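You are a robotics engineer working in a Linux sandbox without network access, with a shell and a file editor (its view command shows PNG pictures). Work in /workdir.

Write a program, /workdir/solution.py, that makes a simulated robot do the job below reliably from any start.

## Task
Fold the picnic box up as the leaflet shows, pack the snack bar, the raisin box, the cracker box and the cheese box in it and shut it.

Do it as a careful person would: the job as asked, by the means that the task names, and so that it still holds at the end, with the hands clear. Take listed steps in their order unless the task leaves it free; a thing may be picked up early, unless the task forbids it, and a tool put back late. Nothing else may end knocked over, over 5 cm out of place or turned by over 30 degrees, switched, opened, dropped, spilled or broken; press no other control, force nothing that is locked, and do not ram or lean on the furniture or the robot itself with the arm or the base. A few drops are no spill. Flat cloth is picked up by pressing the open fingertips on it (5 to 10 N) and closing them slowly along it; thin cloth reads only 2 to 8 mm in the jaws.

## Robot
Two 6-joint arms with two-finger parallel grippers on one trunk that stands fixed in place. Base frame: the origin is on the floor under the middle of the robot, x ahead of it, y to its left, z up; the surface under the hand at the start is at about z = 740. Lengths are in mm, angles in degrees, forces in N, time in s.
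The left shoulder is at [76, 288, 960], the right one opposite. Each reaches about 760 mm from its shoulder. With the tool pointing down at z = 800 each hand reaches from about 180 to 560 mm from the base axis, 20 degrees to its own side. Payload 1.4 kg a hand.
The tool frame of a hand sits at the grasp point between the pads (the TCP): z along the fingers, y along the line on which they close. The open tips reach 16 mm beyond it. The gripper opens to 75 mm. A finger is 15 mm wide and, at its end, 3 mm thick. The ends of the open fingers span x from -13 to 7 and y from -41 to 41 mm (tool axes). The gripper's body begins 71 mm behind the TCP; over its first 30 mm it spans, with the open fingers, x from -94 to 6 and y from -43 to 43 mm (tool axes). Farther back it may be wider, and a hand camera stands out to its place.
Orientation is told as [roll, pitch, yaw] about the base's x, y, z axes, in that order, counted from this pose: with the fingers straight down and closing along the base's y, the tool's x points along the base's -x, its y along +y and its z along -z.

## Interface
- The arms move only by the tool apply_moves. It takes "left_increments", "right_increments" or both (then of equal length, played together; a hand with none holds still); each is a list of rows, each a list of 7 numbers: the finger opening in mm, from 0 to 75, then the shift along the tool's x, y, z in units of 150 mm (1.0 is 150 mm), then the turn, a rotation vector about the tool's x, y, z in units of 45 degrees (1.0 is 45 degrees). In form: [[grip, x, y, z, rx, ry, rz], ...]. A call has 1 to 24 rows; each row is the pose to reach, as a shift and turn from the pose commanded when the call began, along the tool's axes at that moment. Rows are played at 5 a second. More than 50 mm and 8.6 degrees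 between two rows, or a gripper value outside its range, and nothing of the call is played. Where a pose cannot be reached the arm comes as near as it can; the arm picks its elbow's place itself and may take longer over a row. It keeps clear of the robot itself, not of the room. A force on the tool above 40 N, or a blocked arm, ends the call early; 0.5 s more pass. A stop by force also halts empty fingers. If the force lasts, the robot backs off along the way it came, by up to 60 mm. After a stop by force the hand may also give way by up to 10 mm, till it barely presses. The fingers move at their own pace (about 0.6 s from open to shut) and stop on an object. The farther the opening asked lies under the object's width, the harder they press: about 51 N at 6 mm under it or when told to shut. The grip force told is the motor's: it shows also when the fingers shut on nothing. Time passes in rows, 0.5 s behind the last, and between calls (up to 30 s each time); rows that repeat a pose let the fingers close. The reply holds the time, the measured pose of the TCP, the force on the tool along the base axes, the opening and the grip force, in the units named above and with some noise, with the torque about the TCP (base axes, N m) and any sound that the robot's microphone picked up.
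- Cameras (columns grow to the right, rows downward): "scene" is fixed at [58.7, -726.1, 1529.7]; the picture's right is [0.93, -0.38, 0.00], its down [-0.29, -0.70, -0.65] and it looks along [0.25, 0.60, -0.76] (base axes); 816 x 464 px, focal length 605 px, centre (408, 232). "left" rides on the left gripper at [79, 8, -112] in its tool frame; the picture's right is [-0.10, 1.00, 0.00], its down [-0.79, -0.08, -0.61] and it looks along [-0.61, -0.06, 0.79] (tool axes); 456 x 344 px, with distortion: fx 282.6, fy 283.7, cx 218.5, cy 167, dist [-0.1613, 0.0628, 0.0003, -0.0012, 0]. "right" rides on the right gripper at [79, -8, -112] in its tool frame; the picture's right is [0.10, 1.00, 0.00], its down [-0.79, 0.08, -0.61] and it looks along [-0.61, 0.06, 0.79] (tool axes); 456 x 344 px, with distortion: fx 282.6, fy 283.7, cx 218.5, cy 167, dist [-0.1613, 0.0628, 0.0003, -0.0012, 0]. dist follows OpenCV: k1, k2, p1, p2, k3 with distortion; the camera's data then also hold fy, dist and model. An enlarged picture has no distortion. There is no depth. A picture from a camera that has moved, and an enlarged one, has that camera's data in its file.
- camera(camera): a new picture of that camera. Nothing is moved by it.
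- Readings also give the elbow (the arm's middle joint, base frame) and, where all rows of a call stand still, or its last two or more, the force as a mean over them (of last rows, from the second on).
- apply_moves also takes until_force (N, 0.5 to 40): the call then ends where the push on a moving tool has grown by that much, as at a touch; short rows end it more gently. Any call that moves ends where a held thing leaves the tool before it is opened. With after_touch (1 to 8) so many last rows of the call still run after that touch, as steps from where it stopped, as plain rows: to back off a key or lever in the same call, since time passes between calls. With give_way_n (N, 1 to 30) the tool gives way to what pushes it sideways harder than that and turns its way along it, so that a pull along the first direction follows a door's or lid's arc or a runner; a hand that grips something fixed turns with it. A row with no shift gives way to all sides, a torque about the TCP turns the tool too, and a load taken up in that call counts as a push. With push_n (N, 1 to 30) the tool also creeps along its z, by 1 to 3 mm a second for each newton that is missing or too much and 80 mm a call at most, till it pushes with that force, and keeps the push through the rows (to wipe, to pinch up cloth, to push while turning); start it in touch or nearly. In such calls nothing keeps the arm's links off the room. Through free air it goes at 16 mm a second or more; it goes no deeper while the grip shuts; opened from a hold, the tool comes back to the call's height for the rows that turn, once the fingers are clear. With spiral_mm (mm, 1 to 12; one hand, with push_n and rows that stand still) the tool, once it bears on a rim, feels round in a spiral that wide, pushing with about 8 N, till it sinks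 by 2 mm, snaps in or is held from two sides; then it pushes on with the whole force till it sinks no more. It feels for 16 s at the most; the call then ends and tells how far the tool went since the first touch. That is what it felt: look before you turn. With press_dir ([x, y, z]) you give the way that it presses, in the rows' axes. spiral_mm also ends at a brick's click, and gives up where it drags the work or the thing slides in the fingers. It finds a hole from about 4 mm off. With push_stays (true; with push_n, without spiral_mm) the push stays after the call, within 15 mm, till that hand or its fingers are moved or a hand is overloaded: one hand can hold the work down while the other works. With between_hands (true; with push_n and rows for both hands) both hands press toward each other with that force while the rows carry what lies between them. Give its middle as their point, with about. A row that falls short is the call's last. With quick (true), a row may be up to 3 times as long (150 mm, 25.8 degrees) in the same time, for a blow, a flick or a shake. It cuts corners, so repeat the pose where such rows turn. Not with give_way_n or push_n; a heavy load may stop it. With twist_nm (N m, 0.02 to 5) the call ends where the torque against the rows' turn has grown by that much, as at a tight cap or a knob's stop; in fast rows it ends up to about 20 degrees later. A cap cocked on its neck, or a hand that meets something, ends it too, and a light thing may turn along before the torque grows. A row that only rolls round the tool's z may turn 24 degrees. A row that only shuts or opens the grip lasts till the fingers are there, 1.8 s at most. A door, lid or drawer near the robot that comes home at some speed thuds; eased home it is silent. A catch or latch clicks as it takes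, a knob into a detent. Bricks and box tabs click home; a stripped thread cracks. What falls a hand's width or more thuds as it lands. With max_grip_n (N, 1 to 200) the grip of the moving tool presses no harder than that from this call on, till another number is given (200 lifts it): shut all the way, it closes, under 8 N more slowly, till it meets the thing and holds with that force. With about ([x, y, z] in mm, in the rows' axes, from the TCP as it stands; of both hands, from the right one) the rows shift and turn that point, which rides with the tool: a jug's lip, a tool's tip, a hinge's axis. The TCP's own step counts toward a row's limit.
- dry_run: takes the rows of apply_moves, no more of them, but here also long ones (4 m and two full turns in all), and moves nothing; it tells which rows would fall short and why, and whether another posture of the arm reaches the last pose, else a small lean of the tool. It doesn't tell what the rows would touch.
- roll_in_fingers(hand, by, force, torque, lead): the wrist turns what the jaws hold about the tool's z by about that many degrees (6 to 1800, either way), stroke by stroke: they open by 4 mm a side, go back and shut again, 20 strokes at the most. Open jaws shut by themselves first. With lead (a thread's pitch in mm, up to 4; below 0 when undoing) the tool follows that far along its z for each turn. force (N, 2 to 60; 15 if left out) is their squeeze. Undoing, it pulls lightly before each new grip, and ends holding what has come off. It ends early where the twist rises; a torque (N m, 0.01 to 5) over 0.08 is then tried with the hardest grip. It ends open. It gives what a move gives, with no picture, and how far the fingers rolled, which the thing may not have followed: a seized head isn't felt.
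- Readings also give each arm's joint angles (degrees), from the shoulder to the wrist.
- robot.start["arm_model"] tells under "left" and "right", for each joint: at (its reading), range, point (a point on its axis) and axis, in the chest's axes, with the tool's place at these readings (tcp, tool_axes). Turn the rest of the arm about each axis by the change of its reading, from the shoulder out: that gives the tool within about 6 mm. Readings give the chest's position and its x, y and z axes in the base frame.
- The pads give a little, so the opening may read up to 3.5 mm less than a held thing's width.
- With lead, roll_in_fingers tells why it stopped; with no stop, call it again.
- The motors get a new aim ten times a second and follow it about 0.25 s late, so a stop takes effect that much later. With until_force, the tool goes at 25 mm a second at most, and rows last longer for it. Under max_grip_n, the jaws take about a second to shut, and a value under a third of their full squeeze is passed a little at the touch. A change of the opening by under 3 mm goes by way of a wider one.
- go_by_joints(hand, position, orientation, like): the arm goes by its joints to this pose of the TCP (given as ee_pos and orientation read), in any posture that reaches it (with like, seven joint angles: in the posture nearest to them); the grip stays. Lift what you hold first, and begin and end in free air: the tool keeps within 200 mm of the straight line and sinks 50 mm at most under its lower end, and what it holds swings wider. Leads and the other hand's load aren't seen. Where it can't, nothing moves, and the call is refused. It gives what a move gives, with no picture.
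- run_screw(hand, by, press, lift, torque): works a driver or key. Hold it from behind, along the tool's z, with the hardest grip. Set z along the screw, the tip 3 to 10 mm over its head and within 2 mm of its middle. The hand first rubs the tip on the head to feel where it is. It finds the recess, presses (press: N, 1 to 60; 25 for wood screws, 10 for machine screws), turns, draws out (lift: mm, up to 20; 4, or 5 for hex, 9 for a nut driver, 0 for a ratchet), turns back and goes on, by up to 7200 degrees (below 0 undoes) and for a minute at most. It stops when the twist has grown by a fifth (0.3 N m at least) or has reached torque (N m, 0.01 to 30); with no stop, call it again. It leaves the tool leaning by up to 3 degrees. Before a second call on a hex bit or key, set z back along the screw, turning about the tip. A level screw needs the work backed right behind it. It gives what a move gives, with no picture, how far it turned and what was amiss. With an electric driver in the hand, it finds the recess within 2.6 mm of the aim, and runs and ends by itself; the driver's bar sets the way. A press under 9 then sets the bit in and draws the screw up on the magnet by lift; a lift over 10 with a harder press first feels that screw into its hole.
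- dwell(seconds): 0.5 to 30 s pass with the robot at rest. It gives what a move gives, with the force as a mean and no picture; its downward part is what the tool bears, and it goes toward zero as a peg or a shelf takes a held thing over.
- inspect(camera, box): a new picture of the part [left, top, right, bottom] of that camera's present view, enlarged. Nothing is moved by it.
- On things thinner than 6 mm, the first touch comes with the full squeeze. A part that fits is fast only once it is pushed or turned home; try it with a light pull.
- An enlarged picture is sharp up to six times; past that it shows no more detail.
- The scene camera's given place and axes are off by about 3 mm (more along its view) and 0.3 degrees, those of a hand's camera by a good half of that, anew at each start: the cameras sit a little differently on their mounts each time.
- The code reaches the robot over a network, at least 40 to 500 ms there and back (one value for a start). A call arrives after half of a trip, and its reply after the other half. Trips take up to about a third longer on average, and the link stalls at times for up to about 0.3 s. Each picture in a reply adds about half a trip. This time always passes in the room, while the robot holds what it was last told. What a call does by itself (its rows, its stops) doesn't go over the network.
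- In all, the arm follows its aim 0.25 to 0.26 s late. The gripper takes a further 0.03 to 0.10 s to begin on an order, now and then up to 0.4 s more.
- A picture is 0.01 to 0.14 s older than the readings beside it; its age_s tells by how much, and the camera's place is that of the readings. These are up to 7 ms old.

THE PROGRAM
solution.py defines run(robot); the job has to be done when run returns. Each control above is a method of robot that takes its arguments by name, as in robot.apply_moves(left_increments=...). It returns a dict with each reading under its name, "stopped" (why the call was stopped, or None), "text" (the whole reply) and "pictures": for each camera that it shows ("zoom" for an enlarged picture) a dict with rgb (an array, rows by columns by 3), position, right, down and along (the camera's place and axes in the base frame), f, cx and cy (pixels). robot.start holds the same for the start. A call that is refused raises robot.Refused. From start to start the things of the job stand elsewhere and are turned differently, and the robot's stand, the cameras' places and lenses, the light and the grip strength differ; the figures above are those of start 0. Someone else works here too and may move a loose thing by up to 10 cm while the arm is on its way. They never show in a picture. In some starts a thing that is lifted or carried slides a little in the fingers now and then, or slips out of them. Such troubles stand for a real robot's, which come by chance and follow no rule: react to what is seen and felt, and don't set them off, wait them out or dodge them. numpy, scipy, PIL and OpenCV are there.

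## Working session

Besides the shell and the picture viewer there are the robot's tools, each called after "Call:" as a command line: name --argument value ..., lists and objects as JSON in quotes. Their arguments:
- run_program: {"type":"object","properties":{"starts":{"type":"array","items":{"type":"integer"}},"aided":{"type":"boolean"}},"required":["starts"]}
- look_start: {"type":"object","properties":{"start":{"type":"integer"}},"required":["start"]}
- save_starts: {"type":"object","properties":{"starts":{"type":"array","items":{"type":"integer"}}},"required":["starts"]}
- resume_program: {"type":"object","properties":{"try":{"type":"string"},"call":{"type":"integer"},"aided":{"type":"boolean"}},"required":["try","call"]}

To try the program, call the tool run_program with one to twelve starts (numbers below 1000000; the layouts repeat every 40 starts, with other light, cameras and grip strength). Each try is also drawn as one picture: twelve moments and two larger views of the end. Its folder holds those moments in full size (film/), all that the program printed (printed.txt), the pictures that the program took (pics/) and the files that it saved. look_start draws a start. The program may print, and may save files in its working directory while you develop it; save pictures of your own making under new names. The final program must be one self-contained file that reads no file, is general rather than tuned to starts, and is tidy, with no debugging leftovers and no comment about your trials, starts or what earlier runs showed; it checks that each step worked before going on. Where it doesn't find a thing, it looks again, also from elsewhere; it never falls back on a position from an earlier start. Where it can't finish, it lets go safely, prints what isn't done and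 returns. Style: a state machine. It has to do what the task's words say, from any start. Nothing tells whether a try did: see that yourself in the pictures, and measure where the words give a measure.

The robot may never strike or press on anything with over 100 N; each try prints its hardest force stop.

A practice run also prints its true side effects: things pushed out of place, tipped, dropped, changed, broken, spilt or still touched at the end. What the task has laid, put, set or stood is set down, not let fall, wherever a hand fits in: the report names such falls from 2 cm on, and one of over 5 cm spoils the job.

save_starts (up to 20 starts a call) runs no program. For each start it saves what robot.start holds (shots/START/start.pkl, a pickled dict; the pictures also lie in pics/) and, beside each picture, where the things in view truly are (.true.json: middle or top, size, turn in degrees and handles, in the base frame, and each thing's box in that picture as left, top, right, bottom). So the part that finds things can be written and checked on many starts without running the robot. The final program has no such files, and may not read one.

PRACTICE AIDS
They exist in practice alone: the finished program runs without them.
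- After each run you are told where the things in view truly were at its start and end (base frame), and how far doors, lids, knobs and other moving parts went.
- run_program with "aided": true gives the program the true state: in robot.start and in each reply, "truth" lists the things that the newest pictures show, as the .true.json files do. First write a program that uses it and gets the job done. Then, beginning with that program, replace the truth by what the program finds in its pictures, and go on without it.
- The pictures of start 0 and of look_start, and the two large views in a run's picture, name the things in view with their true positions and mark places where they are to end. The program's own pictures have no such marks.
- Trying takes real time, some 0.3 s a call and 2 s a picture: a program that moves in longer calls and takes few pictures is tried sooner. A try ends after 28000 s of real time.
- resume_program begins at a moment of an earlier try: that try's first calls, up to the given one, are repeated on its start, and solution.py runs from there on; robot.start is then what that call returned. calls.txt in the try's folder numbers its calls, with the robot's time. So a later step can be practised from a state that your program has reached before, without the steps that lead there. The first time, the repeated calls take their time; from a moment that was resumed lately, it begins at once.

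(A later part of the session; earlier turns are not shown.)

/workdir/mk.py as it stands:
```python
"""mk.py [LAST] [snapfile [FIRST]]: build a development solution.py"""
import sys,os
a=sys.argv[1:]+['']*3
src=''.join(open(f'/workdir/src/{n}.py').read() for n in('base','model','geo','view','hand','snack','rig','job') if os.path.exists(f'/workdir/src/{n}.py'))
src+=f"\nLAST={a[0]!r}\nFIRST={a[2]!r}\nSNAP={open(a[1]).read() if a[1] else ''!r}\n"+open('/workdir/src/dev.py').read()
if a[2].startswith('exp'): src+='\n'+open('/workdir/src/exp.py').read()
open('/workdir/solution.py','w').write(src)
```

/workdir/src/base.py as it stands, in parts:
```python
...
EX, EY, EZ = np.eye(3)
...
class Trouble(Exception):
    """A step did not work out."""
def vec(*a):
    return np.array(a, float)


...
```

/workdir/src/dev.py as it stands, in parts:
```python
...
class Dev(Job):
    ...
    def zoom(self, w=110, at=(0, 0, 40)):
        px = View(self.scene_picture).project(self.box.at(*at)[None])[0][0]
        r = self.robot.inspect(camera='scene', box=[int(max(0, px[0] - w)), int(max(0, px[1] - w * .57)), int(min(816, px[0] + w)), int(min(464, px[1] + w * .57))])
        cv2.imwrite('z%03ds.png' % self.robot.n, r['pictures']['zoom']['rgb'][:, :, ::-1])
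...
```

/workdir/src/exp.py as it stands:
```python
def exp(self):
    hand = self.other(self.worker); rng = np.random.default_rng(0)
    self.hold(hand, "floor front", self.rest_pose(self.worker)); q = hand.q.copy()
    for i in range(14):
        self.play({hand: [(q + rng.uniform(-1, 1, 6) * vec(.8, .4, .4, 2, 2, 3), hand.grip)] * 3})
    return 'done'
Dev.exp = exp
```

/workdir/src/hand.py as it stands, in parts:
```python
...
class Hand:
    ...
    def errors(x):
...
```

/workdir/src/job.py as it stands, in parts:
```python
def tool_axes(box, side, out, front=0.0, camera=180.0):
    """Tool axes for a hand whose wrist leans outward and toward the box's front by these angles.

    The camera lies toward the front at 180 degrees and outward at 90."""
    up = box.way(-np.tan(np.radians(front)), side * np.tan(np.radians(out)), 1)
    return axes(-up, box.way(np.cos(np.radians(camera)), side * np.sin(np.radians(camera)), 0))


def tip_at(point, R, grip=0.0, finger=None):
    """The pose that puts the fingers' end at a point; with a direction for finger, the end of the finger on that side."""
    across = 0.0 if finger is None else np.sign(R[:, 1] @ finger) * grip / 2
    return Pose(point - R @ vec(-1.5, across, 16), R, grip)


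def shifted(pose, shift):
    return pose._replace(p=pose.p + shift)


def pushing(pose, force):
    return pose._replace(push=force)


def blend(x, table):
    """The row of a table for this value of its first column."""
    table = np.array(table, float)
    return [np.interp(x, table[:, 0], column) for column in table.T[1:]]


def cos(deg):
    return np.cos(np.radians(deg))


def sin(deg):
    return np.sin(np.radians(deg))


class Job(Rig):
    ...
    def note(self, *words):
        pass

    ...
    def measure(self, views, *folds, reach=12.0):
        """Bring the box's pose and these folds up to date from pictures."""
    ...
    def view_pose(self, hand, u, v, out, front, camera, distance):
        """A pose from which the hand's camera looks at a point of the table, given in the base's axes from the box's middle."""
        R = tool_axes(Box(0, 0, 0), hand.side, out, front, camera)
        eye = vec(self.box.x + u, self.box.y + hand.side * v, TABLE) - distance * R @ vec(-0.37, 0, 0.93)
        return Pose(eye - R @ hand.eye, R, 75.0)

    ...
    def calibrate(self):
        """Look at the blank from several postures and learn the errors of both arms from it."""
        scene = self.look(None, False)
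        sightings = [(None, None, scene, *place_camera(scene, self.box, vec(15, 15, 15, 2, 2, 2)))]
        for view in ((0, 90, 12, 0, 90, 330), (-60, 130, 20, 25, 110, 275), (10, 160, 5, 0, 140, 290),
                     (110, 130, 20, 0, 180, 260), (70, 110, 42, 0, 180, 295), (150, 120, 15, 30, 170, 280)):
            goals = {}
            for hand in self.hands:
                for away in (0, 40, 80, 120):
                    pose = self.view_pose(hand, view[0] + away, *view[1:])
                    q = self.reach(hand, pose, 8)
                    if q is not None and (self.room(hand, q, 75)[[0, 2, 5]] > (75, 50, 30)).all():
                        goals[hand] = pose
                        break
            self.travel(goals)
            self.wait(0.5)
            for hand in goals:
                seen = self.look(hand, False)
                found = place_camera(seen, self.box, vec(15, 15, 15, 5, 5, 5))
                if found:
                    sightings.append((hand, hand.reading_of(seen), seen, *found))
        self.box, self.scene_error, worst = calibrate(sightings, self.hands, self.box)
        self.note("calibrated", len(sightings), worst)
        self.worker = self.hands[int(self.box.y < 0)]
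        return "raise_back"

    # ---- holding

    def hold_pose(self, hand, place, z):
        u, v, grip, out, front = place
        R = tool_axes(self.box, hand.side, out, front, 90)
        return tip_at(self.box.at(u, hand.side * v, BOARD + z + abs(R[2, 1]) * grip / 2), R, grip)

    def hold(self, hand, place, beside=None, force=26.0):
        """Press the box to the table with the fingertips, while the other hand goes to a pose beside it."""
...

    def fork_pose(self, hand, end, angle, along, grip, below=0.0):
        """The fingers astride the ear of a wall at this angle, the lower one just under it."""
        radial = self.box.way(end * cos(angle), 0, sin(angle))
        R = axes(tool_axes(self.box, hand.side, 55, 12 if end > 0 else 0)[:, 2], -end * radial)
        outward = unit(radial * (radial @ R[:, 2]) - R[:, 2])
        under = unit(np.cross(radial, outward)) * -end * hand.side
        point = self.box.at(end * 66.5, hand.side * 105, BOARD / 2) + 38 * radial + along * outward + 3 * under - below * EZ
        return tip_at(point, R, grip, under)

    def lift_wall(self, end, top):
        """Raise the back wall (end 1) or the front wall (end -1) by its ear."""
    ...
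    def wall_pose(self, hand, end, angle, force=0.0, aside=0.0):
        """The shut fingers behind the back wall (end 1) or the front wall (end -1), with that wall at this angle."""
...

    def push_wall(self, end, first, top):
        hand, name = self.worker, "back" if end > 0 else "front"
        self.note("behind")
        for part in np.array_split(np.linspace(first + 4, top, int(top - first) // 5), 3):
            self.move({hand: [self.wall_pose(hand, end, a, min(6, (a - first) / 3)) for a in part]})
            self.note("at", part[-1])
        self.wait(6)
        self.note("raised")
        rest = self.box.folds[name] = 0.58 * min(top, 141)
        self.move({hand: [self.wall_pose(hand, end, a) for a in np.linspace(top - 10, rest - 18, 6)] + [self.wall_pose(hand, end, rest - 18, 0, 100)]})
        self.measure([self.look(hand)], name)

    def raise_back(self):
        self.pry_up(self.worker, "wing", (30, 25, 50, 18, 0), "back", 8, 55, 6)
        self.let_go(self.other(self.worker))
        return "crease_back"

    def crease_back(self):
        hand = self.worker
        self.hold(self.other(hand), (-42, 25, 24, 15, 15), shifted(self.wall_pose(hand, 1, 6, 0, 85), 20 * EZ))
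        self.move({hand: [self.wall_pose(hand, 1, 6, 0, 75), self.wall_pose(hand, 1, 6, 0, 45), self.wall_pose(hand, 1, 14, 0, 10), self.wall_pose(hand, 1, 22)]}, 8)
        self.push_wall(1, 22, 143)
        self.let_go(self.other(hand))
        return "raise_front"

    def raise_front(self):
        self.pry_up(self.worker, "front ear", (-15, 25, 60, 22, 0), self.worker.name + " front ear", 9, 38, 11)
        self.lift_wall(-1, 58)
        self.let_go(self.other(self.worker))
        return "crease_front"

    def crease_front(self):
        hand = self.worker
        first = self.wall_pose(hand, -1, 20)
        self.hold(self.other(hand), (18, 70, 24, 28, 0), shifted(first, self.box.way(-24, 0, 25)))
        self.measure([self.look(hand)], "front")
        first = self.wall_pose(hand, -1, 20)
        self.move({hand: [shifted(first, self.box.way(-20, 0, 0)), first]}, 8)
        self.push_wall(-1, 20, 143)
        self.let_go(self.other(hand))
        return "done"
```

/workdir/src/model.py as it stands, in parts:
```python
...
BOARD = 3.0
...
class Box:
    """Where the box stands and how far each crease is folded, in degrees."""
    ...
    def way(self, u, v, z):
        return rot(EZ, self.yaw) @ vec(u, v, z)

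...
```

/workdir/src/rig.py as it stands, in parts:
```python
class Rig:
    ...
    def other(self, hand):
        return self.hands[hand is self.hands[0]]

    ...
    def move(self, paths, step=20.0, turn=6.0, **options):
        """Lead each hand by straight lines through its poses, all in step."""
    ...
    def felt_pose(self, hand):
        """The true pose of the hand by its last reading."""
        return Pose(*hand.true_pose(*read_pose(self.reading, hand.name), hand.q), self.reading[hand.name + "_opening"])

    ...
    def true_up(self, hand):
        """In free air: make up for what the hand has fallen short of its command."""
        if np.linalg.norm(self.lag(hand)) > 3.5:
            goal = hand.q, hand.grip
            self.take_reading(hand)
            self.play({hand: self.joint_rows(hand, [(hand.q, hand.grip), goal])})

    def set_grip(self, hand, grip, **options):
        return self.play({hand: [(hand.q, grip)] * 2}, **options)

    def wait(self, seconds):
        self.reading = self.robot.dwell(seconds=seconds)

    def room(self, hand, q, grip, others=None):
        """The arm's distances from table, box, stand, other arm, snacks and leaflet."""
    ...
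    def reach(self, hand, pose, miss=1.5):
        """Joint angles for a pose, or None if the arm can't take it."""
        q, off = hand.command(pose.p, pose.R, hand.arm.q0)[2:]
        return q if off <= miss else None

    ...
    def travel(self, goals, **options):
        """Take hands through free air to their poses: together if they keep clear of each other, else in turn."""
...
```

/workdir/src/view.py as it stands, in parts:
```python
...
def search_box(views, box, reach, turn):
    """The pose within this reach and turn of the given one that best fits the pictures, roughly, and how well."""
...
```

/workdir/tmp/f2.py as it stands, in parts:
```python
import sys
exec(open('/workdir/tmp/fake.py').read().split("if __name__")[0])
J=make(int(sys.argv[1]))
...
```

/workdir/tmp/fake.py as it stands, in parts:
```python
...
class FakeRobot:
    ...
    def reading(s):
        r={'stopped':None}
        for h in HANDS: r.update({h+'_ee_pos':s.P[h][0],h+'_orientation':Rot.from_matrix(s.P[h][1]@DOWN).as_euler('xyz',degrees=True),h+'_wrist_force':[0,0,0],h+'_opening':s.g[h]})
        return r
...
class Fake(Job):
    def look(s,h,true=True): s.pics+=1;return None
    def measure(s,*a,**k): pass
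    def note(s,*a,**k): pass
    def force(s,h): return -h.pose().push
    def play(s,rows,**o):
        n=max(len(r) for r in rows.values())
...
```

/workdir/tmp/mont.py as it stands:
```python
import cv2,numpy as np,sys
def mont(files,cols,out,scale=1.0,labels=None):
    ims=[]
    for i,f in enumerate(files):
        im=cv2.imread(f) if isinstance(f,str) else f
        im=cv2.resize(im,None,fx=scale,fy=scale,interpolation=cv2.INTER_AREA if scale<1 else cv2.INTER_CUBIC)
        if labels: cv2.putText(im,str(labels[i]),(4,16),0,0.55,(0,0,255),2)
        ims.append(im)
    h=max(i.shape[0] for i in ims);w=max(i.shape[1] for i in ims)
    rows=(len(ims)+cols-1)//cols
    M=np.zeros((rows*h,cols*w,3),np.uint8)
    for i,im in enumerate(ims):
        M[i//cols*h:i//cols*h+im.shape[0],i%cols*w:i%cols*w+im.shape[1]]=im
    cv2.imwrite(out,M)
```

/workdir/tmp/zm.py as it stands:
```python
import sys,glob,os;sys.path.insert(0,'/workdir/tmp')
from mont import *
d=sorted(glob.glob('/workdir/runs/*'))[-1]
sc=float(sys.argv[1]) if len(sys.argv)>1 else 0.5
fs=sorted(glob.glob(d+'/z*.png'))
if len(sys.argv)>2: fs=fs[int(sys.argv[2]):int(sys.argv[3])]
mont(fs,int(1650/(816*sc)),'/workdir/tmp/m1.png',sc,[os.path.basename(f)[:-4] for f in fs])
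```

Call:
resume_program --try "026_start36" --call 27 --aided true

```text
start 36: the program ran to its end; ended at 97 s after 34 calls; force stops 0; side effects: picnic is still touched; picture: runs/032_start36/film.png
truly, at the start (base frame, mm): picnic box middle [418.0, 38.0, 741.0], turned -93.0 degrees; snack bar middle [623.0, 368.0, 750.0], turned 67.0 degrees; picnic box inside top [422.0, 38.0, 743.0], turned -93.0 degrees; raisin box middle [390.0, 379.0, 768.0], turned -180.0 degrees; cracker box middle [508.0, -349.0, 768.0], turned -51.0 degrees; cheese box middle [389.0, -328.0, 765.0], turned 152.0 degrees; picnic box left outer wall middle [425.0, 178.0, 741.0], turned to 0.0 degrees (shut 90.0, open 0.0); picnic box left wall top middle [427.0, 212.0, 741.0], turned to 0.0 degrees (shut 90.0, open 0.0); picnic box left front ear middle [328.0, 177.0, 741.0], turned to -0.0 degrees (shut 90.0, open 0.0); picnic box left inner wall middle [429.0, 247.0, 741.0], turned to 0.0 degrees (shut 90.0, open 0.0); picnic box left back ear middle [522.0, 168.0, 741.0], turned to 0.0 degrees (shut 90.0, open 0.0); picnic box front wall middle [321.0, 43.0, 741.0], turned to 0.0 degrees (shut 90.0, open 0.0); picnic box right front ear middle [315.0, -92.0, 741.0], turned to -0.0 degrees (shut 90.0, open 0.0); picnic box back wall middle [516.0, 33.0, 741.0], turned to -0.0 degrees (shut 90.0, open 0.0); picnic box right outer wall middle [411.0, -102.0, 741.0], turned to 0.0 degrees (shut 90.0, open 0.0); picnic box right wall top middle [409.0, -137.0, 741.0], turned to 0.0 degrees (shut 90.0, open 0.0)
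truly, at the end (base frame, mm): picnic box middle [419.0, 37.0, 741.0], turned -94.0 degrees; snack bar middle [623.0, 368.0, 750.0], turned 67.0 degrees; picnic box inside top [423.0, 37.0, 743.0], turned -94.0 degrees; cracker box middle [508.0, -349.0, 768.0], turned -51.0 degrees; cheese box middle [389.0, -328.0, 765.0], turned 152.0 degrees; picnic box left lid wing middle [623.0, 145.0, 742.0], turned to -0.1 degrees (shut 90.0, open 0.0); picnic box back wall middle [517.0, 31.0, 742.0], turned to 0.0 degrees (shut 90.0, open 0.0); picnic box left back ear middle [524.0, 165.0, 742.0], turned to 0.0 degrees (shut 90.0, open 0.0); picnic box right outer wall middle [410.0, -102.0, 742.0], turned to 0.1 degrees (shut 90.0, open 0.0); picnic box right back ear middle [507.0, -104.0, 742.0], turned to 0.0 degrees (shut 90.0, open 0.0); picnic box front wall middle [321.0, 44.0, 742.0], turned to 0.1 degrees (shut 90.0, open 0.0); picnic box right wall top middle [407.0, -137.0, 742.0], turned to -0.0 degrees (shut 90.0, open 0.0); picnic box right front ear middle [313.0, -91.0, 742.0], turned to 0.0 degrees (shut 90.0, open 0.0); picnic box lid middle [613.0, 24.0, 742.0], turned to -0.0 degrees (shut 90.0, open 0.0); picnic box left outer wall middle [428.0, 177.0, 742.0], turned to 0.1 degrees (shut 90.0, open 0.0); picnic box right inner wall middle [405.0, -171.0, 742.0], turned to -0.0 degrees (shut 90.0, open 0.0)
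truly, parts that move: picnic box left outer wall turns from 90 (shut) to 0 (open) degrees: 0 at the start, 0 to 0.1 on the way, 0.1 at the end; picnic box left wall top turns from 90 (shut) to 0 (open) degrees: 0 at the start, 0 to 0 on the way, 0 at the end; picnic box left front ear turns from 90 (shut) to 0 (open) degrees: -0 at the start, -0 to -0 on the way, -0 at the end; picnic box left inner wall turns from 90 (shut) to 0 (open) degrees: 0 at the start, 0 to 0 on the way, 0 at the end; picnic box left back ear turns from 90 (shut) to 0 (open) degrees: 0 at the start, 0 to 0 on the way, 0 at the end; picnic box front wall turns from 90 (shut) to 0 (open) degrees: 0 at the start, 0 to 0.1 on the way, 0.1 at the end; picnic box right front ear turns from 90 (shut) to 0 (open) degrees: -0 at the start, -0 to -0 on the way, 0 at the end; picnic box back wall turns from 90 (shut) to 0 (open) degrees: -0 at the start, -0 to 0.1 on the way, 0 at the end
== raise_back 27 t 25.5
29 hold [-0.6, -0.8, 26.0] [-1.8, -2.8, -0.5] tip [199, 151, 45] d [3, 1, 3] a 0 F [-1, 0, 1] H 26 | 418 38 -3 
30 hold [1.4, -0.7, 24.6] [-2.3, -3.0, -0.9] tip [199, 151, 45] d [3, 1, 3] a 0 F [0, 0, 1] H 24 | 418 38 -3 
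31 measure 58 est 412.1 32.2 -2.6 {} sd [1.0, 1.4, 0.4] | 418 38 -3 
33 pry in tip [192, 123, 7] d [-4, -9, 2] a 1 F [3, 5, 2] H 23 | 418 38 -3 
36 pry top tip [184, 104, 71] d [-1, -28, 9] a 5 F [-6, 0, 0] H 24 | 418 38 -3 
38 measure 59 est 424.8 32.3 -3.3 {'ba': 2} sd [1.0, 1.3, 0.4, 0.3] | 418 38 -3 
41 pry in tip [190, 125, 8] d [-6, -7, 3] a 2 F [4, 7, 6] H 24 | 418 38 -3 
44 pry top tip [178, 102, 67] d [-6, -29, 5] a 5 F [1, 0, -1] H 24 | 418 38 -3 
46 measure 59 est 421.6 31.3 -3.0 {'ba': 0} sd [1.0, 1.3, 0.4, 0.3] | 418 38 -3 
48 pry in tip [191, 122, 8] d [-6, -10, 3] a 2 F [-4, 7, 5] H 24 | 419 37 -4 
51 pry top tip [182, 102, 66] d [-2, -30, 4] a 6 F [0, 0, -1] H 24 | 419 37 -4 
53 measure 59 est 420.3 31.2 -3.5 {'ba': 0} sd [1.0, 1.4, 0.4, 0.3] | 419 37 -4 
56 pry in tip [192, 124, 11] d [-5, -8, 7] a 3 F [-7, 9, 5] H 24 | 419 37 -4 
59 pry top tip [183, 103, 71] d [-1, -29, 9] a 5 F [2, 0, 0] H 24 | 419 37 -4 
61 measure 62 est 422.0 31.2 -3.6 {'ba': 0} sd [1.0, 1.3, 0.4, 0.3] | 419 37 -4 
TROUBLE the wing does not come off the table
```

```bash
cd /workdir; python3 tmp/zm.py 1.0; ls runs/032_start36 runs/032_start36/film
```

```text
runs/032_start36:
calls.txt
film
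film.png
log.pkl
m031.pkl
m038.pkl
m046.pkl
m053.pkl
m061.pkl
pics
printed.txt
snap_raise_back_27.txt
solution.py
z031a.png
z038a.png
z046a.png
z053a.png
z061a.png

runs/032_start36/film:
00_26s.png
01_32s.png
02_40s.png
03_48s.png
04_53s.png
05_61s.png
06_67s.png
07_73s.png
08_80s.png
09_86s.png
10_93s.png
11_97s.png
```

View /workdir/tmp/m1.png

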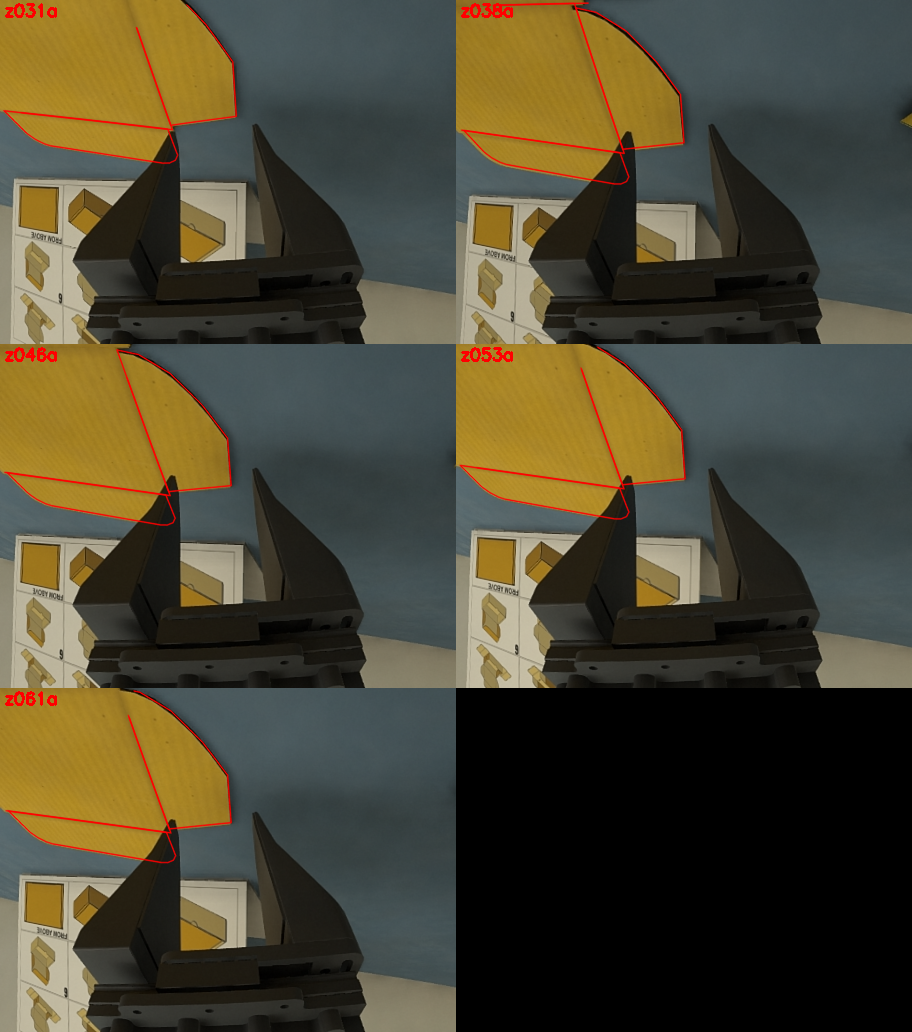

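View /workdir/runs/032_start36/film.png

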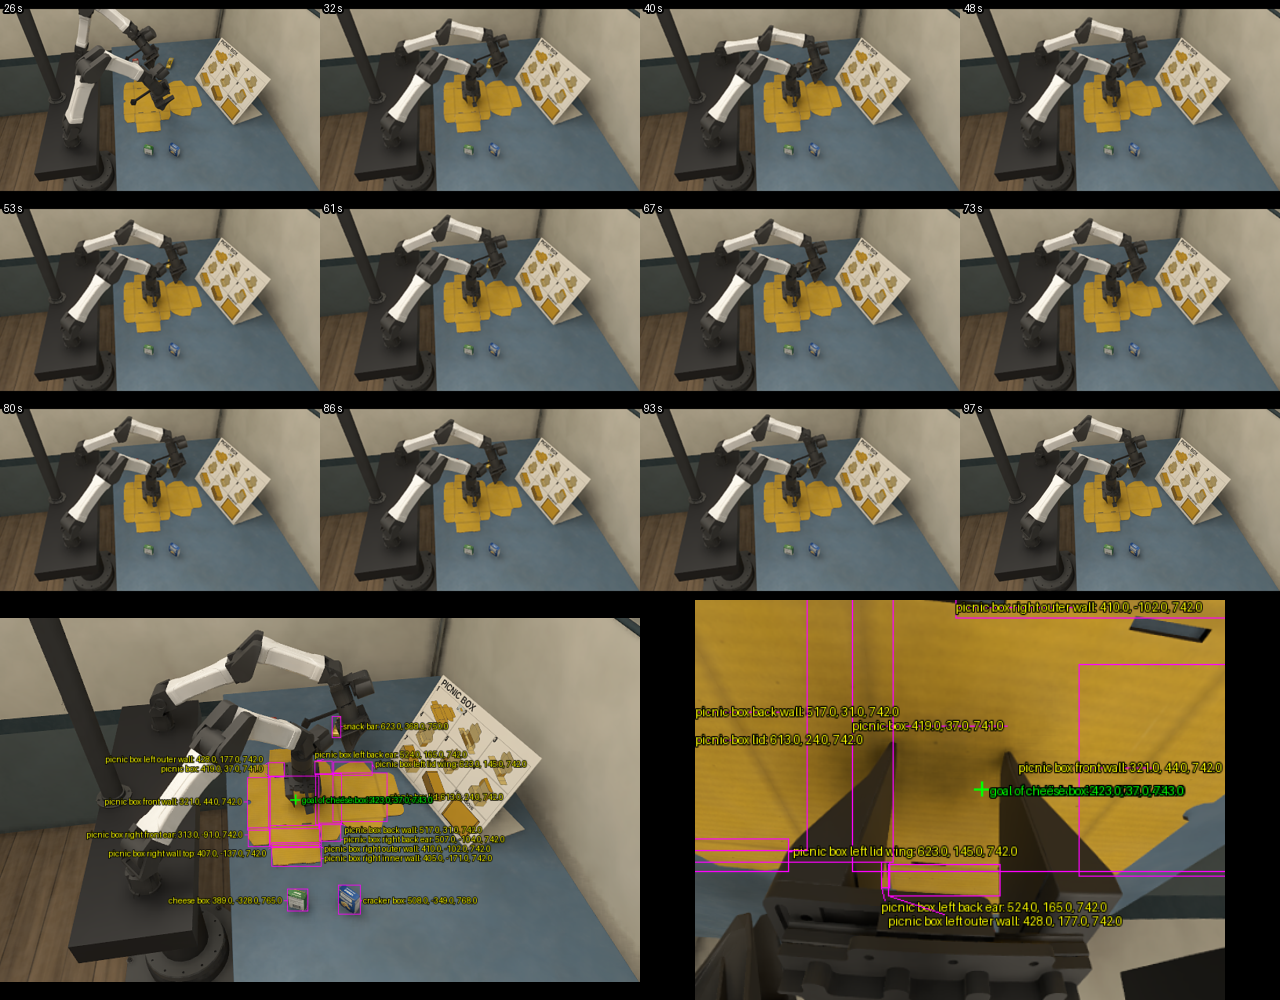

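```bash
cd /workdir
cp src/job.py tmp/job_old1.py
python3 - <<'EOF'
s=open('/workdir/src/job.py').read()
i=s.index('    # ---- holding')
s=s[:i].replace('return "raise_back"','return "square_up"')+'''    # ---- holding and sliding

    def hold_pose(self, hand, place, z, box=None):
        u, v, grip, out, front = place
        box = box or self.box
        R = tool_axes(box, hand.side, out, front, 90)
        return tip_at(box.at(u, hand.side * v, BOARD + z + abs(R[2, 1]) * grip / 2), R, grip)

    def fits(self, hand, pose, stand=50):
        q = self.reach(hand, pose)
        return q is not None and (self.room(hand, q, pose.grip)[[2, 5]] > (stand, 20)).all()

    def hold(self, hand, place, beside=None, force=26.0):
        """Press the box to the table with the fingertips, while the other hand goes to a pose beside it."""
        while place[4] > -10 and not self.fits(hand, self.hold_pose(hand, place, 0)):
            place = (*place[:4], place[4] - 5)
        self.travel({hand: self.hold_pose(hand, place, 14), **({self.other(hand): beside} if beside else {})})
        self.true_up(hand)
        pose = self.hold_pose(hand, place, -1)
        self.move({hand: [pose, pushing(pose, -0.6 * force * EZ)]}, 4)
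        self.move({hand: [pushing(pose, -np.clip(1.6 * force - self.force(hand)[2], 0, 1.4 * force) * EZ)]})

    def let_go(self, *hands):
        poses = {hand: pushing(hand.pose(), np.zeros(3)) for hand in hands}
        self.move({hand: [pose, shifted(pose, 18 * EZ)] for hand, pose in poses.items()}, 9)

    def touch(self, hand, pose):
        """Set the fingers on the table, which is where they should be in this pose, and learn their true height from it."""
        self.move({hand: [shifted(pose, -2 * EZ), pushing(shifted(pose, -2 * EZ), -9 * EZ)]}, 4)
        felt = self.felt_pose(hand)
        off = (felt.p + 16 * felt.R[:, 2] - pose.p - 16 * pose.R[:, 2])[2]
        hand.errors[8] -= off
        hand.goal = shifted(hand.pose(), -off * EZ)
        self.note("touch", off)

    def slide(self, x, y, yaw, places):
        """Slide the box over the table with a fingertip of each hand pressed on it."""
        def between(k):
            return Box(*(vec(self.box.x, self.box.y, self.box.yaw) * (1 - k) + vec(x, y, yaw) * k), self.box.folds)

        def pose(hand, place, k, z):
            return self.hold_pose(hand, (*place, 0, 10, 0), z, between(k))

        for _ in range(4):
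            if np.hypot(self.box.x - x, self.box.y - y) < 14 and abs(self.box.yaw - yaw) < 5:
                return
            chosen = {hand: next((p for p in places if all(self.fits(hand, pose(hand, p, k, 0)) for k in (0, 1))), None) for hand in self.hands}
            if None in chosen.values():
                raise Trouble("the box is out of reach")
            self.travel({hand: pose(hand, p, 0, 14) for hand, p in chosen.items()})
            self.move({hand: [pose(hand, p, 0, -1), pushing(pose(hand, p, 0, -1), -10 * EZ)] for hand, p in chosen.items()}, 4)
            self.note("pressed")
            self.move({hand: [pushing(pose(hand, p, k, -1), -10 * EZ) for k in (0.25, 0.5, 0.75, 1)] for hand, p in chosen.items()}, 7)
            self.note("slid")
            self.let_go(*self.hands)
            self.box = between(1)
            self.locate()
        raise Trouble("the box does not slide")

    def locate(self, *folds):
        """Look at the box from both sides."""
        self.travel({hand: self.view_pose(hand, -30, 110, 15, 0, 100, 300) for hand in self.hands})
        views = [self.look(hand) for hand in self.hands]
        self.box = search_box(views, self.box, 130, 36)[0]
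        self.measure(views, *folds)

    def square_up(self):
        self.slide(np.clip(self.box.x + 20, 290, 340), 0, 0, ((0, 140), (45, 140), (100, 135), (170, 110)))
        return "raise_back"

    # ---- folding

    def edge_pose(self, hand, flap, lift, gap=0.0, z=0.0, push=0.0, down=0.0):
        """One finger pad beside the side edge of a flap whose edge is lifted by so much."""
        slope = 0.0
        if flap == "wing":
            u, v = 66.5 + np.sqrt(130 ** 2 - lift ** 2), 151
        else:
            u, hinge, length = (-92, 105, 62.2) if flap == "front ear" else (0, 108.2, 130.8)
            v, slope = hinge + np.sqrt(length ** 2 - lift ** 2), lift / length
        pose = tip_at(self.box.at(u, hand.side * (v + gap), lift + z + 0.8), tool_axes(self.box, hand.side, 15), 40.0, self.box.way(0, hand.side, 0))
        return pushing(pose, self.box.way(0, -hand.side * push, -slope * push - down))

    def pry(self, hand, flap, force, top):
        """Lift the edge of a flat flap by the friction of one finger pad, far enough for it to stay off the table."""
        def at(*args):
            return self.edge_pose(hand, flap, *args)

        self.move({hand: [at(0, 8, 7)]}, 10)
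        self.true_up(hand)
        self.touch(hand, at(0, 8))
        self.move({hand: [at(0, 8, 0, 0, 3), at(0, 0, 0, force, 4), at(0, 0, 0, force, 4)]}, 3)
        self.note("pry in")
        self.move({hand: [at(0, 0, 0, force, 2)] + [at(z, 0, 0, force, -min(z / 6, 2)) for z in np.r_[0:10:1.3, 12:top + 1:2.4]]})
        self.wait(1.0)
        self.note("pry top")
        self.move({hand: [at(top), at(top, 18), at(35, 22)]}, 9)

    def pry_up(self, hand, flap, place, crease, force, top, least):
        self.hold(self.other(hand), place, self.edge_pose(hand, flap, 0, 18, 35))
        self.measure([self.look(hand)])
        for _ in range(4):
            self.pry(hand, flap, force, top)
            self.box.folds[crease] = 1.5 * least
            self.measure([self.look(hand)], crease)
            if self.box.folds[crease] > least:
                return
        raise Trouble("the %s does not come off the table" % flap)

'''+s[s.index('    def fork_pose'):s.index('    def push_wall')]+'''    def push_wall(self, end, first, top):
        hand, name = self.worker, "back" if end > 0 else "front"
        self.note("behind")
        for part in np.array_split(np.linspace(first + 4, top, int(top - first) // 5), 3):
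            self.move({hand: [self.wall_pose(hand, end, a, min(6, (a - first) / 3) + (end > 0) * np.clip(a - 105, 0, 24) / 4) for a in part]})
            self.note("at", part[-1])
        self.wait(6)
        self.note("raised")
        rest = self.box.folds[name] = 0.58 * min(top, 141)
        self.move({hand: [self.wall_pose(hand, end, a) for a in np.linspace(top - 10, rest - 18, 6)] + [self.wall_pose(hand, end, rest - 18, 0, 100)]})
        self.measure([self.look(hand)], name)

    def raise_back(self):
        self.pry_up(self.worker, "wing", (30, 25, 50, 18, 0), "back", 8, 55, 6)
        self.let_go(self.other(self.worker))
        return "crease_back"

    def crease_back(self):
        hand = self.worker
        self.hold(self.other(hand), (-42, 25, 24, 15, 15), shifted(self.wall_pose(hand, 1, 6, 0, 85), 20 * EZ))
        self.move({hand: [self.wall_pose(hand, 1, 6, 0, 75), self.wall_pose(hand, 1, 6, 0, 45), self.wall_pose(hand, 1, 14, 0, 10), self.wall_pose(hand, 1, 22)]}, 8)
        self.push_wall(1, 22, 143)
        self.let_go(self.other(hand))
        return "move_out"

    def move_out(self):
        self.slide(445, 0, 0, ((0, 140), (-25, 150)))
        return "raise_front"

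    def raise_front(self):
        self.pry_up(self.worker, "front ear", (-15, 25, 60, 22, 0), self.worker.name + " front ear", 9, 38, 11)
        self.lift_wall(-1, 58)
        self.let_go(self.other(self.worker))
        return "crease_front"

    def crease_front(self):
        hand = self.worker
        first = self.wall_pose(hand, -1, 20)
        self.hold(self.other(hand), (18, 70, 24, 28, 0), shifted(first, self.box.way(-24, 0, 25)))
        self.measure([self.look(hand)], "front")
        first = self.wall_pose(hand, -1, 20)
        self.move({hand: [shifted(first, self.box.way(-20, 0, 0)), first]}, 8)
        self.push_wall(-1, 20, 143)
        self.let_go(self.other(hand))
        return "done"
'''
open('/workdir/src/job.py','w').write(s)
s=open('/workdir/tmp/fake.py').read()
s=s.replace("    def note(s,*a,**k): pass","    def note(s,*a,**k): pass\n    def touch(s,h,p): s.move({h:[p]})\n    def locate(s,*f): s.travel({h: s.view_pose(h, -30, 110, 15, 0, 100, 300) for h in s.hands})")
open('/workdir/tmp/fake.py','w').write(s)
EOF
python3 tmp/fake.py "[36,0,1]" square_up; cat tmp/f2.py; python3 - <<'EOF'
import json
for k in range(40):
    T=json.load(open(f'/workdir/shots/{k}/pics/000_scene.true.json'));T={t['name']:t for t in T['things']}
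    b=T['picnic box'];print(k,[round(x) for x in b['centre'][:2]],round(b['yaw']+90),end=' | ')
EOF
```

```text
36 418 38 -3
  square_up      t  12 cpu  1 stand/arm/table/leaf [125 118  80 500] lim [131  73  52   6  74  43] miss 0.0 
  raise_back     t  24 cpu  1 stand/arm/table/leaf [126  73  67 500] lim [131  39  26  16  66  63] miss 0.0 
  crease_back    t  29 cpu  1 stand/arm/table/leaf [ 59  94  31 500] lim [116  50  42  26  36  73] miss 0.0 
  move_out       t  13 cpu  1 stand/arm/table/leaf [ 95 118  80 500] lim [122  70  49  30  38  50] miss 0.0 
  raise_front    t  37 cpu  1 stand/arm/table/leaf [ 89  93  12 500] lim [137  66  49  32  28  57] miss 0.0 
  crease_front   t  31 cpu  1 stand/arm/table/leaf [ 53  99  45 500] lim [117  66  24  46  31  53] miss 0.0 
0 345 -52 2
  square_up      t  11 cpu  1 stand/arm/table/leaf [124 118  81 500] lim [133  82  48  16  74  47] miss 0.0 
  raise_back     t  24 cpu  1 stand/arm/table/leaf [126  73  67 500] lim [131  39  26  16  66  63] miss 0.0 
  crease_back    t  29 cpu  1 stand/arm/table/leaf [ 59  94  31 500] lim [116  50  42  26  36  73] miss 0.0 
  move_out       t  13 cpu  1 stand/arm/table/leaf [ 95 118  80 500] lim [122  70  49  30  38  50] miss 0.0 
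  raise_front    t  37 cpu  1 stand/arm/table/leaf [ 89  93  12 500] lim [137  66  49  33  28  57] miss 0.0 
  crease_front   t  31 cpu  1 stand/arm/table/leaf [ 53  99  45 500] lim [117  66  24  46  31  53] miss 0.0 
1 413 -72 8
  square_up      t  13 cpu  1 stand/arm/table/leaf [124 118  80 500] lim [109  72  52  15  74  33] miss 0.0 
  raise_back     t  24 cpu  1 stand/arm/table/leaf [126  73  67 500] lim [131  39  26  15  66  63] miss 0.0 
  crease_back    t  29 cpu  1 stand/arm/table/leaf [ 59  94  31 500] lim [116  50  42  26  36  73] miss 0.0 
  move_out       t  13 cpu  1 stand/arm/table/leaf [ 95 118  80 500] lim [122  70  49  30  38  50] miss 0.0 
  raise_front    t  37 cpu  1 stand/arm/table/leaf [ 89  93  12 500] lim [137  66  49  32  28  57] miss 0.0 
  crease_front   t  31 cpu  1 stand/arm/table/leaf [ 53  99  45 500] lim [117  66  24  46  31  53] miss 0.0 
import sys
exec(open('/workdir/tmp/fake.py').read().split("if __name__")[0])
J=make(int(sys.argv[1]))
def play(rows,**o):
    J.low=np.full(4,999.);J.lim=np.full(6,999.)
    r=Fake.play(J,rows,**o)
    import traceback
    st=[f.name+':'+str(f.lineno) for f in traceback.extract_stack()[:-1] if f.filename=='<string>'][-3:]
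    h=list(rows)[0];p=h.pose()
    print([x.name[0] for x in rows],len(list(rows.values())[0]),J.box.local(p.p+p.R@vec(-1.5,0,16)).round(),J.low.round(),J.lim.round()[2:4],round(J.miss,1),st[-2:]);J.miss=0
    return r
J.play=play
s=sys.argv[2]
while s not in('done',sys.argv[3] if len(sys.argv)>3 else ''): print('==',s);s=getattr(J,s)()
0 [345, -52] 2 | 1 [413, -72] 8 | 2 [272, -73] 16 | 3 [419, -28] 17 | 4 [355, -108] 20 | 5 [338, -83] 27 | 6 [429, 63] 18 | 7 [310, -39] 11 | 8 [326, 52] 18 | 9 [432, 76] 31 | 10 [413, -29] -17 | 11 [291, 38] 2 | 12 [373, -22] -16 | 13 [344, -124] 4 | 14 [439, 131] 35 | 15 [344, -35] -4 | 16 [441, -29] 7 | 17 [337, -74] -25 | 18 [419, 0] -8 | 19 [330, 83] -16 | 20 [372, 29] 34 | 21 [375, -57] -32 | 22 [413, -10] -17 | 23 [321, 19] -18 | 24 [321, -41] 31 | 25 [367, 30] -8 | 26 [326, 108] -2 | 27 [424, -61] 23 | 28 [284, 28] 9 | 29 [275, 53] -14 | 30 [419, 38] 12 | 31 [312, 33] 2 | 32 [318, -54] 29 | 33 [277, 91] -9 | 34 [420, -60] 7 | 35 [447, -13] 3 | 36 [418, 38] -3 | 37 [343, 103] -32 | 38 [323, 104] 16 | 39 [393, -34] 19 | 
```

```bash
cd /workdir; python3 mk.py done runs/026_start36/snap_raise_back_27.txt square_up
```

```text
(no output)
```

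Call:
resume_program --try "026_start36" --call 27 --aided true

```text
start 36: the program ran to its end; ended at 71 s after 28 calls; force stops 0; side effects: none; picture: runs/033_start36/film.png
truly, at the start (base frame, mm): picnic box middle [418.0, 38.0, 741.0], turned -93.0 degrees; snack bar middle [623.0, 368.0, 750.0], turned 67.0 degrees; picnic box inside top [422.0, 38.0, 743.0], turned -93.0 degrees; raisin box middle [390.0, 379.0, 768.0], turned -180.0 degrees; cracker box middle [508.0, -349.0, 768.0], turned -51.0 degrees; cheese box middle [389.0, -328.0, 765.0], turned 152.0 degrees; picnic box left outer wall middle [425.0, 178.0, 741.0], turned to 0.0 degrees (shut 90.0, open 0.0); picnic box left wall top middle [427.0, 212.0, 741.0], turned to 0.0 degrees (shut 90.0, open 0.0); picnic box left front ear middle [328.0, 177.0, 741.0], turned to -0.0 degrees (shut 90.0, open 0.0); picnic box left inner wall middle [429.0, 247.0, 741.0], turned to 0.0 degrees (shut 90.0, open 0.0); picnic box left back ear middle [522.0, 168.0, 741.0], turned to 0.0 degrees (shut 90.0, open 0.0); picnic box front wall middle [321.0, 43.0, 741.0], turned to 0.0 degrees (shut 90.0, open 0.0); picnic box right front ear middle [315.0, -92.0, 741.0], turned to -0.0 degrees (shut 90.0, open 0.0); picnic box back wall middle [516.0, 33.0, 741.0], turned to -0.0 degrees (shut 90.0, open 0.0); picnic box right outer wall middle [411.0, -102.0, 741.0], turned to 0.0 degrees (shut 90.0, open 0.0); picnic box right wall top middle [409.0, -137.0, 741.0], turned to 0.0 degrees (shut 90.0, open 0.0)
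truly, at the end (base frame, mm): picnic box middle [357.0, 11.0, 742.0], turned -90.0 degrees; snack bar middle [623.0, 368.0, 750.0], turned 67.0 degrees; picnic box inside top [361.0, 11.0, 743.0], turned -90.0 degrees; raisin box middle [390.0, 379.0, 768.0], turned -180.0 degrees; cracker box middle [508.0, -349.0, 768.0], turned -51.0 degrees; cheese box middle [389.0, -328.0, 765.0], turned 152.0 degrees; picnic box right wall top middle [358.0, -164.0, 742.0], turned to 0.5 degrees (shut 90.0, open 0.0); picnic box right inner wall middle [358.0, -198.0, 742.0], turned to -0.0 degrees (shut 90.0, open 0.0); picnic box left front ear middle [260.0, 145.0, 742.0], turned to 0.0 degrees (shut 90.0, open 0.0); picnic box right front ear middle [261.0, -124.0, 742.0], turned to 0.0 degrees (shut 90.0, open 0.0); picnic box left wall top middle [357.0, 186.0, 742.0], turned to 0.4 degrees (shut 90.0, open 0.0); picnic box left inner wall middle [357.0, 220.0, 742.0], turned to -0.0 degrees (shut 90.0, open 0.0); picnic box right outer wall middle [358.0, -129.0, 741.0], turned to -0.0 degrees (shut 90.0, open 0.0); picnic box left outer wall middle [357.0, 151.0, 741.0], turned to -0.0 degrees (shut 90.0, open 0.0); picnic box right back ear middle [455.0, -124.0, 742.0], turned to 0.0 degrees (shut 90.0, open 0.0); picnic box left back ear middle [454.0, 146.0, 742.0], turned to 0.0 degrees (shut 90.0, open 0.0)
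truly, parts that move: picnic box left outer wall turns from 90 (shut) to 0 (open) degrees: 0 at the start, -0.1 to 0 on the way, -0 at the end; picnic box left wall top turns from 90 (shut) to 0 (open) degrees: 0 at the start, 0 to 0.4 on the way, 0.4 at the end; picnic box left front ear turns from 90 (shut) to 0 (open) degrees: -0 at the start, -0 to -0 on the way, 0 at the end; picnic box left inner wall turns from 90 (shut) to 0 (open) degrees: 0 at the start, 0 to 0 on the way, -0 at the end; picnic box left back ear turns from 90 (shut) to 0 (open) degrees: 0 at the start, 0 to 0 on the way, 0 at the end; picnic box front wall turns from 90 (shut) to 0 (open) degrees: 0 at the start, 0 to 0.1 on the way, 0.1 at the end; picnic box right front ear turns from 90 (shut) to 0 (open) degrees: -0 at the start, -0 to -0 on the way, 0 at the end; picnic box back wall turns from 90 (shut) to 0 (open) degrees: -0 at the start, -0 to -0 on the way, -0 at the end
== square_up 27 t 25.5
29 pressed tip [0, 141, 2] d [0, 1, 0] a 0 F [2, 0, 12] H 18 | 418 38 -3 
30 slid tip [-62, 108, 2] d [19, 4, 0] a 4 F [5, 1, 8] H 11 | 378 19 -1 
34 measure 322 est 368.5 11.0 -1.5 {} sd [0.3, 0.3, 0.1] | 371 17 -1 
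36 pressed tip [0, 141, 1] d [0, 1, -1] a 0 F [-1, 1, 16] H 17 | 371 17 -1 
37 slid tip [-12, 136, 2] d [20, 8, 0] a 5 F [4, 1, 7] H 12 | 367 15 -1 
41 measure 260 est 361.0 7.3 -0.4 {} sd [0.3, 0.3, 0.1] | 363 13 0 
43 pressed tip [-1, 140, 2] d [-1, 0, 0] a 0 F [-1, 0, 15] H 17 | 363 13 0 
44 slid tip [-4, 140, 2] d [18, 7, 0] a 4 F [5, 3, 9] H 12 | 363 13 0 
48 measure 244 est 357.2 5.9 -0.0 {} sd [0.3, 0.3, 0.1] | 359 12 0 
50 pressed tip [-2, 140, 2] d [-2, 0, 0] a 0 F [-2, 1, 15] H 18 | 359 12 0 
51 slid tip [-4, 139, 2] d [13, 5, 0] a 3 F [5, 2, 11] H 14 | 359 12 0 
55 measure 240 est 355.2 4.8 0.1 {} sd [0.3, 0.3, 0.1] | 357 11 0 
TROUBLE the box does not slide
```

```bash
cd /workdir; python3 - <<'EOF'
s=open('/workdir/src/job.py').read()
s=s.replace('''            self.move({hand: [pushing(pose(hand, p, k, -1), -10 * EZ) for k in (0.25, 0.5, 0.75, 1)] for hand, p in chosen.items()}, 7)
''','''            pull = {hand: pose(hand, p, 1, 0).p - pose(hand, p, 0, 0).p for hand, p in chosen.items()}
            self.move({hand: [pushing(pose(hand, p, k, -1), 6 * pull[hand] / (np.linalg.norm(pull[hand]) + 3) - 10 * EZ) for k in np.linspace(0, 1, 5)]
                       for hand, p in chosen.items()}, 7)
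''').replace("< 14 and abs(self.box.yaw - yaw) < 5","< 18 and abs(self.box.yaw - yaw) < 5")
s=s.replace('''        self.push_wall(-1, 20, 143)
        self.let_go(self.other(hand))
        return "done"
''','''        self.push_wall(-1, 20, 143)
        self.let_go(self.other(hand))
        return "move_in"

    def move_in(self):
        self.slide(400, 0, 0, ((0, 140),))
        return "first_ears"

    def ear_pose(self, hand, end, angle, force=0.0, clear=0.0):
        """The shut fingers behind an ear of the upright back wall (end 1) or front wall (end -1), with that ear at this angle."""
        lean = blend(angle, ((0, 40, 0, 180), (50, 40, 0, 150), (100, 36, 12, 95), (140, 30, 16, 90))) if end > 0 else (25, 0, 180)
        R = tool_axes(self.box, hand.side, *lean)
        normal = self.box.way(-end * cos(angle), -hand.side * sin(angle), 0)
        point = self.box.at(end * (69 - 38 * sin(angle)), hand.side * (105 + 38 * cos(angle)), 37)
        return pushing(tip_at(point - (bulge(R, normal, 21) + 1.5 + clear) * normal, R), force * normal)

    def fold_ears(self, hand):
        self.worker = hand
        for end, name in ((-1, " front ear"), (1, " back ear")):
            first = self.ear_pose(hand, end, 0, 0, 22)
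            beside = shifted(first, self.box.way(0, hand.side * 50, 25))
            if end < 0:
                self.hold(self.other(hand), (0, 30, 50, 20, 0), beside)
            else:
                self.travel({hand: beside})
            self.move({hand: [first, self.ear_pose(hand, end, 0)]}, 14)
            for part in np.array_split(np.arange(8, 145, 8), 3):
                self.move({hand: [self.ear_pose(hand, end, a, min(a / 8, 2.5) + (a > 130)) for a in part]})
                self.note("ear", part[-1])
            self.wait(6)
            self.note("creased")
            self.box.folds[hand.name + name] = 83
            last = self.ear_pose(hand, end, 70)
            self.move({hand: [self.ear_pose(hand, end, a) for a in (125, 105, 85, 70)] + [shifted(last, self.box.way(0, hand.side * 45, 35))]})
            self.note("ear in")
        self.let_go(self.other(hand))

    def first_ears(self):
        self.fold_ears(self.hands[0])
        return "second_ears"

    def second_ears(self):
        self.fold_ears(self.hands[1])
        self.locate("front", "back", "lid")
        return "first_side"

    def rise_pose(self, hand, angle, radius=108.0):
        """The shut fingers under a side wall that stands at this angle."""
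        normal = self.box.way(0, -hand.side * sin(angle), cos(angle))
        point = self.box.at(-30, hand.side * (108.2 + radius * cos(angle)), BOARD / 2 + radius * sin(angle)) - 4.5 * normal
        return pushing(tip_at(point, tool_axes(self.box, hand.side, 45)), np.clip(angle / 10 - 1, 0, 2) * normal)

    def roll_pose(self, hand, angle):
        """One finger on the inner wall, which is rolled over by this angle, the other outside the outer wall."""
        way, normal = vec(-sin(angle), cos(angle)), vec(-cos(angle), -sin(angle))
        inner = vec(108.2 - 6.9 * sin(angle / 2), 64.6 + 6.9 * cos(angle / 2)) + 42 * way - np.interp(angle, (0, 90), (4.5, 1.5)) * normal
        chord = vec(110.5, np.interp(angle, (135, 180), (27, 22.6))) - inner
        grip, lean = np.linalg.norm(chord), np.degrees(np.arctan2(-chord[1], chord[0]))
        if angle < 90:
            grip, lean = np.interp(angle, (5, 50, 90), (0, 72, 67)), np.interp(angle, (50, 90), (45, 42))
        pose = tip_at(self.box.at(-30, hand.side * inner[0], inner[1]), tool_axes(self.box, hand.side, lean), grip, self.box.way(0, -hand.side, 0))
        return pushing(pose, np.interp(angle, (0, 20, 100, 160), (2.5, 4, 4, 0)) * self.box.way(0, hand.side * normal[0], normal[1]))

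    def fold_side(self, hand):
        self.worker = hand
        self.pry_up(hand, "inner wall", (0, 35, 50, 20, 0), hand.name + " outer", 6, 62, 6)
        outside = self.rise_pose(hand, 4, 150)
        self.move({hand: [shifted(outside, 20 * EZ), outside]}, 14, 8)
        self.true_up(hand)
        self.move({hand: [self.rise_pose(hand, 4, 125), self.rise_pose(hand, 7)]}, 8)
        self.note("under")
        self.move({hand: [self.rise_pose(hand, a) for a in np.arange(12, 91, 6)]})
        self.note("upright")
        self.zoom()
        for part in np.array_split(np.arange(6, 181, 6), 4):
            self.move({hand: [self.roll_pose(hand, a) for a in part]})
            self.note("roll", part[-1])
            self.look(self.other(hand))
        self.set_grip(hand, 0, max_grip_n=25)
        self.wait(1)
        self.note("squeezed", self.reading[hand.name + "_opening"])
        last = self.roll_pose(hand, 180)._replace(grip=30)
        self.move({hand: [last, last, shifted(last, 70 * EZ)]}, 14)
        self.box.folds.update({hand.name + name: 90 for name in (" outer", " top", " inner", " front ear", " back ear")})
        self.note("rolled")
        self.look(hand)
        self.let_go(self.other(hand))

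    def first_side(self):
        self.fold_side(self.hands[0])
        return "second_side"

    def second_side(self):
        self.fold_side(self.hands[1])
        return "done"
''')
s=s.replace('''def blend(''','''def bulge(R, normal, height):
    """How far the shut fingers stand out beyond their tip along a normal, up to this height above the tip."""
    corners = np.array([(x, y, 0) for x in (5.5, -5.5) for y in (-3, 3)]) @ R.T
    edges = np.array([(x, y, -1) for x in (0, -1) for y in (-0.15, 0.15)]) @ R.T
    return (np.vstack([corners, corners + edges * height / edges[:, 2:]]) @ normal).max()


def blend(''')
open('/workdir/src/job.py','w').write(s)
s=open('/workdir/tmp/fake.py').read()
s=s.replace("    def note(s,*a,**k): pass","    def note(s,*a,**k): pass\n    def zoom(s,*a): pass")
open('/workdir/tmp/fake.py','w').write(s)
EOF
python3 tmp/fake.py "[36]" square_up
```

```text
36 418 38 -3
  square_up      t  13 cpu  1 stand/arm/table/leaf [125 118  74 500] lim [131  72  51   6  73  43] miss 0.0 
  raise_back     t  24 cpu  1 stand/arm/table/leaf [130  69  67 500] lim [131  39  26  16  66  62] miss 0.0 
  crease_back    t  29 cpu  1 stand/arm/table/leaf [ 59  94  31 500] lim [116  50  42  26  36  73] miss 0.0 
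  move_out       t  14 cpu  2 stand/arm/table/leaf [ 95 117  81 500] lim [122  70  49  30  38  48] miss 0.0 
  raise_front    t  37 cpu  1 stand/arm/table/leaf [ 89  93  12 500] lim [137  66  49  32  28  57] miss 0.0 
  crease_front   t  31 cpu  1 stand/arm/table/leaf [ 53  99  45 500] lim [117  66  24  46  31  53] miss 0.0 
  move_in        t  10 cpu  1 stand/arm/table/leaf [150 127  73 500] lim [144  70  37  38  66  46] miss 0.0 
  first_ears     t  47 cpu  1 stand/arm/table/leaf [ 36  10  63 500] lim [135  57  37  31  45  53] miss 0.0 BAD
  second_ears    t  49 cpu  2 stand/arm/table/leaf [ 36  10  63 500] lim [135  57  37  31  45  53] miss 0.0 BAD
  first_side     t  46 cpu  1 stand/arm/table/leaf [118  36  38 500] lim [132  69  59  31  40  59] miss 0.0 BAD
  second_side    t  51 cpu  2 stand/arm/table/leaf [118  36  38 500] lim [132  69  59  31  40  60] miss 0.0 BAD
```

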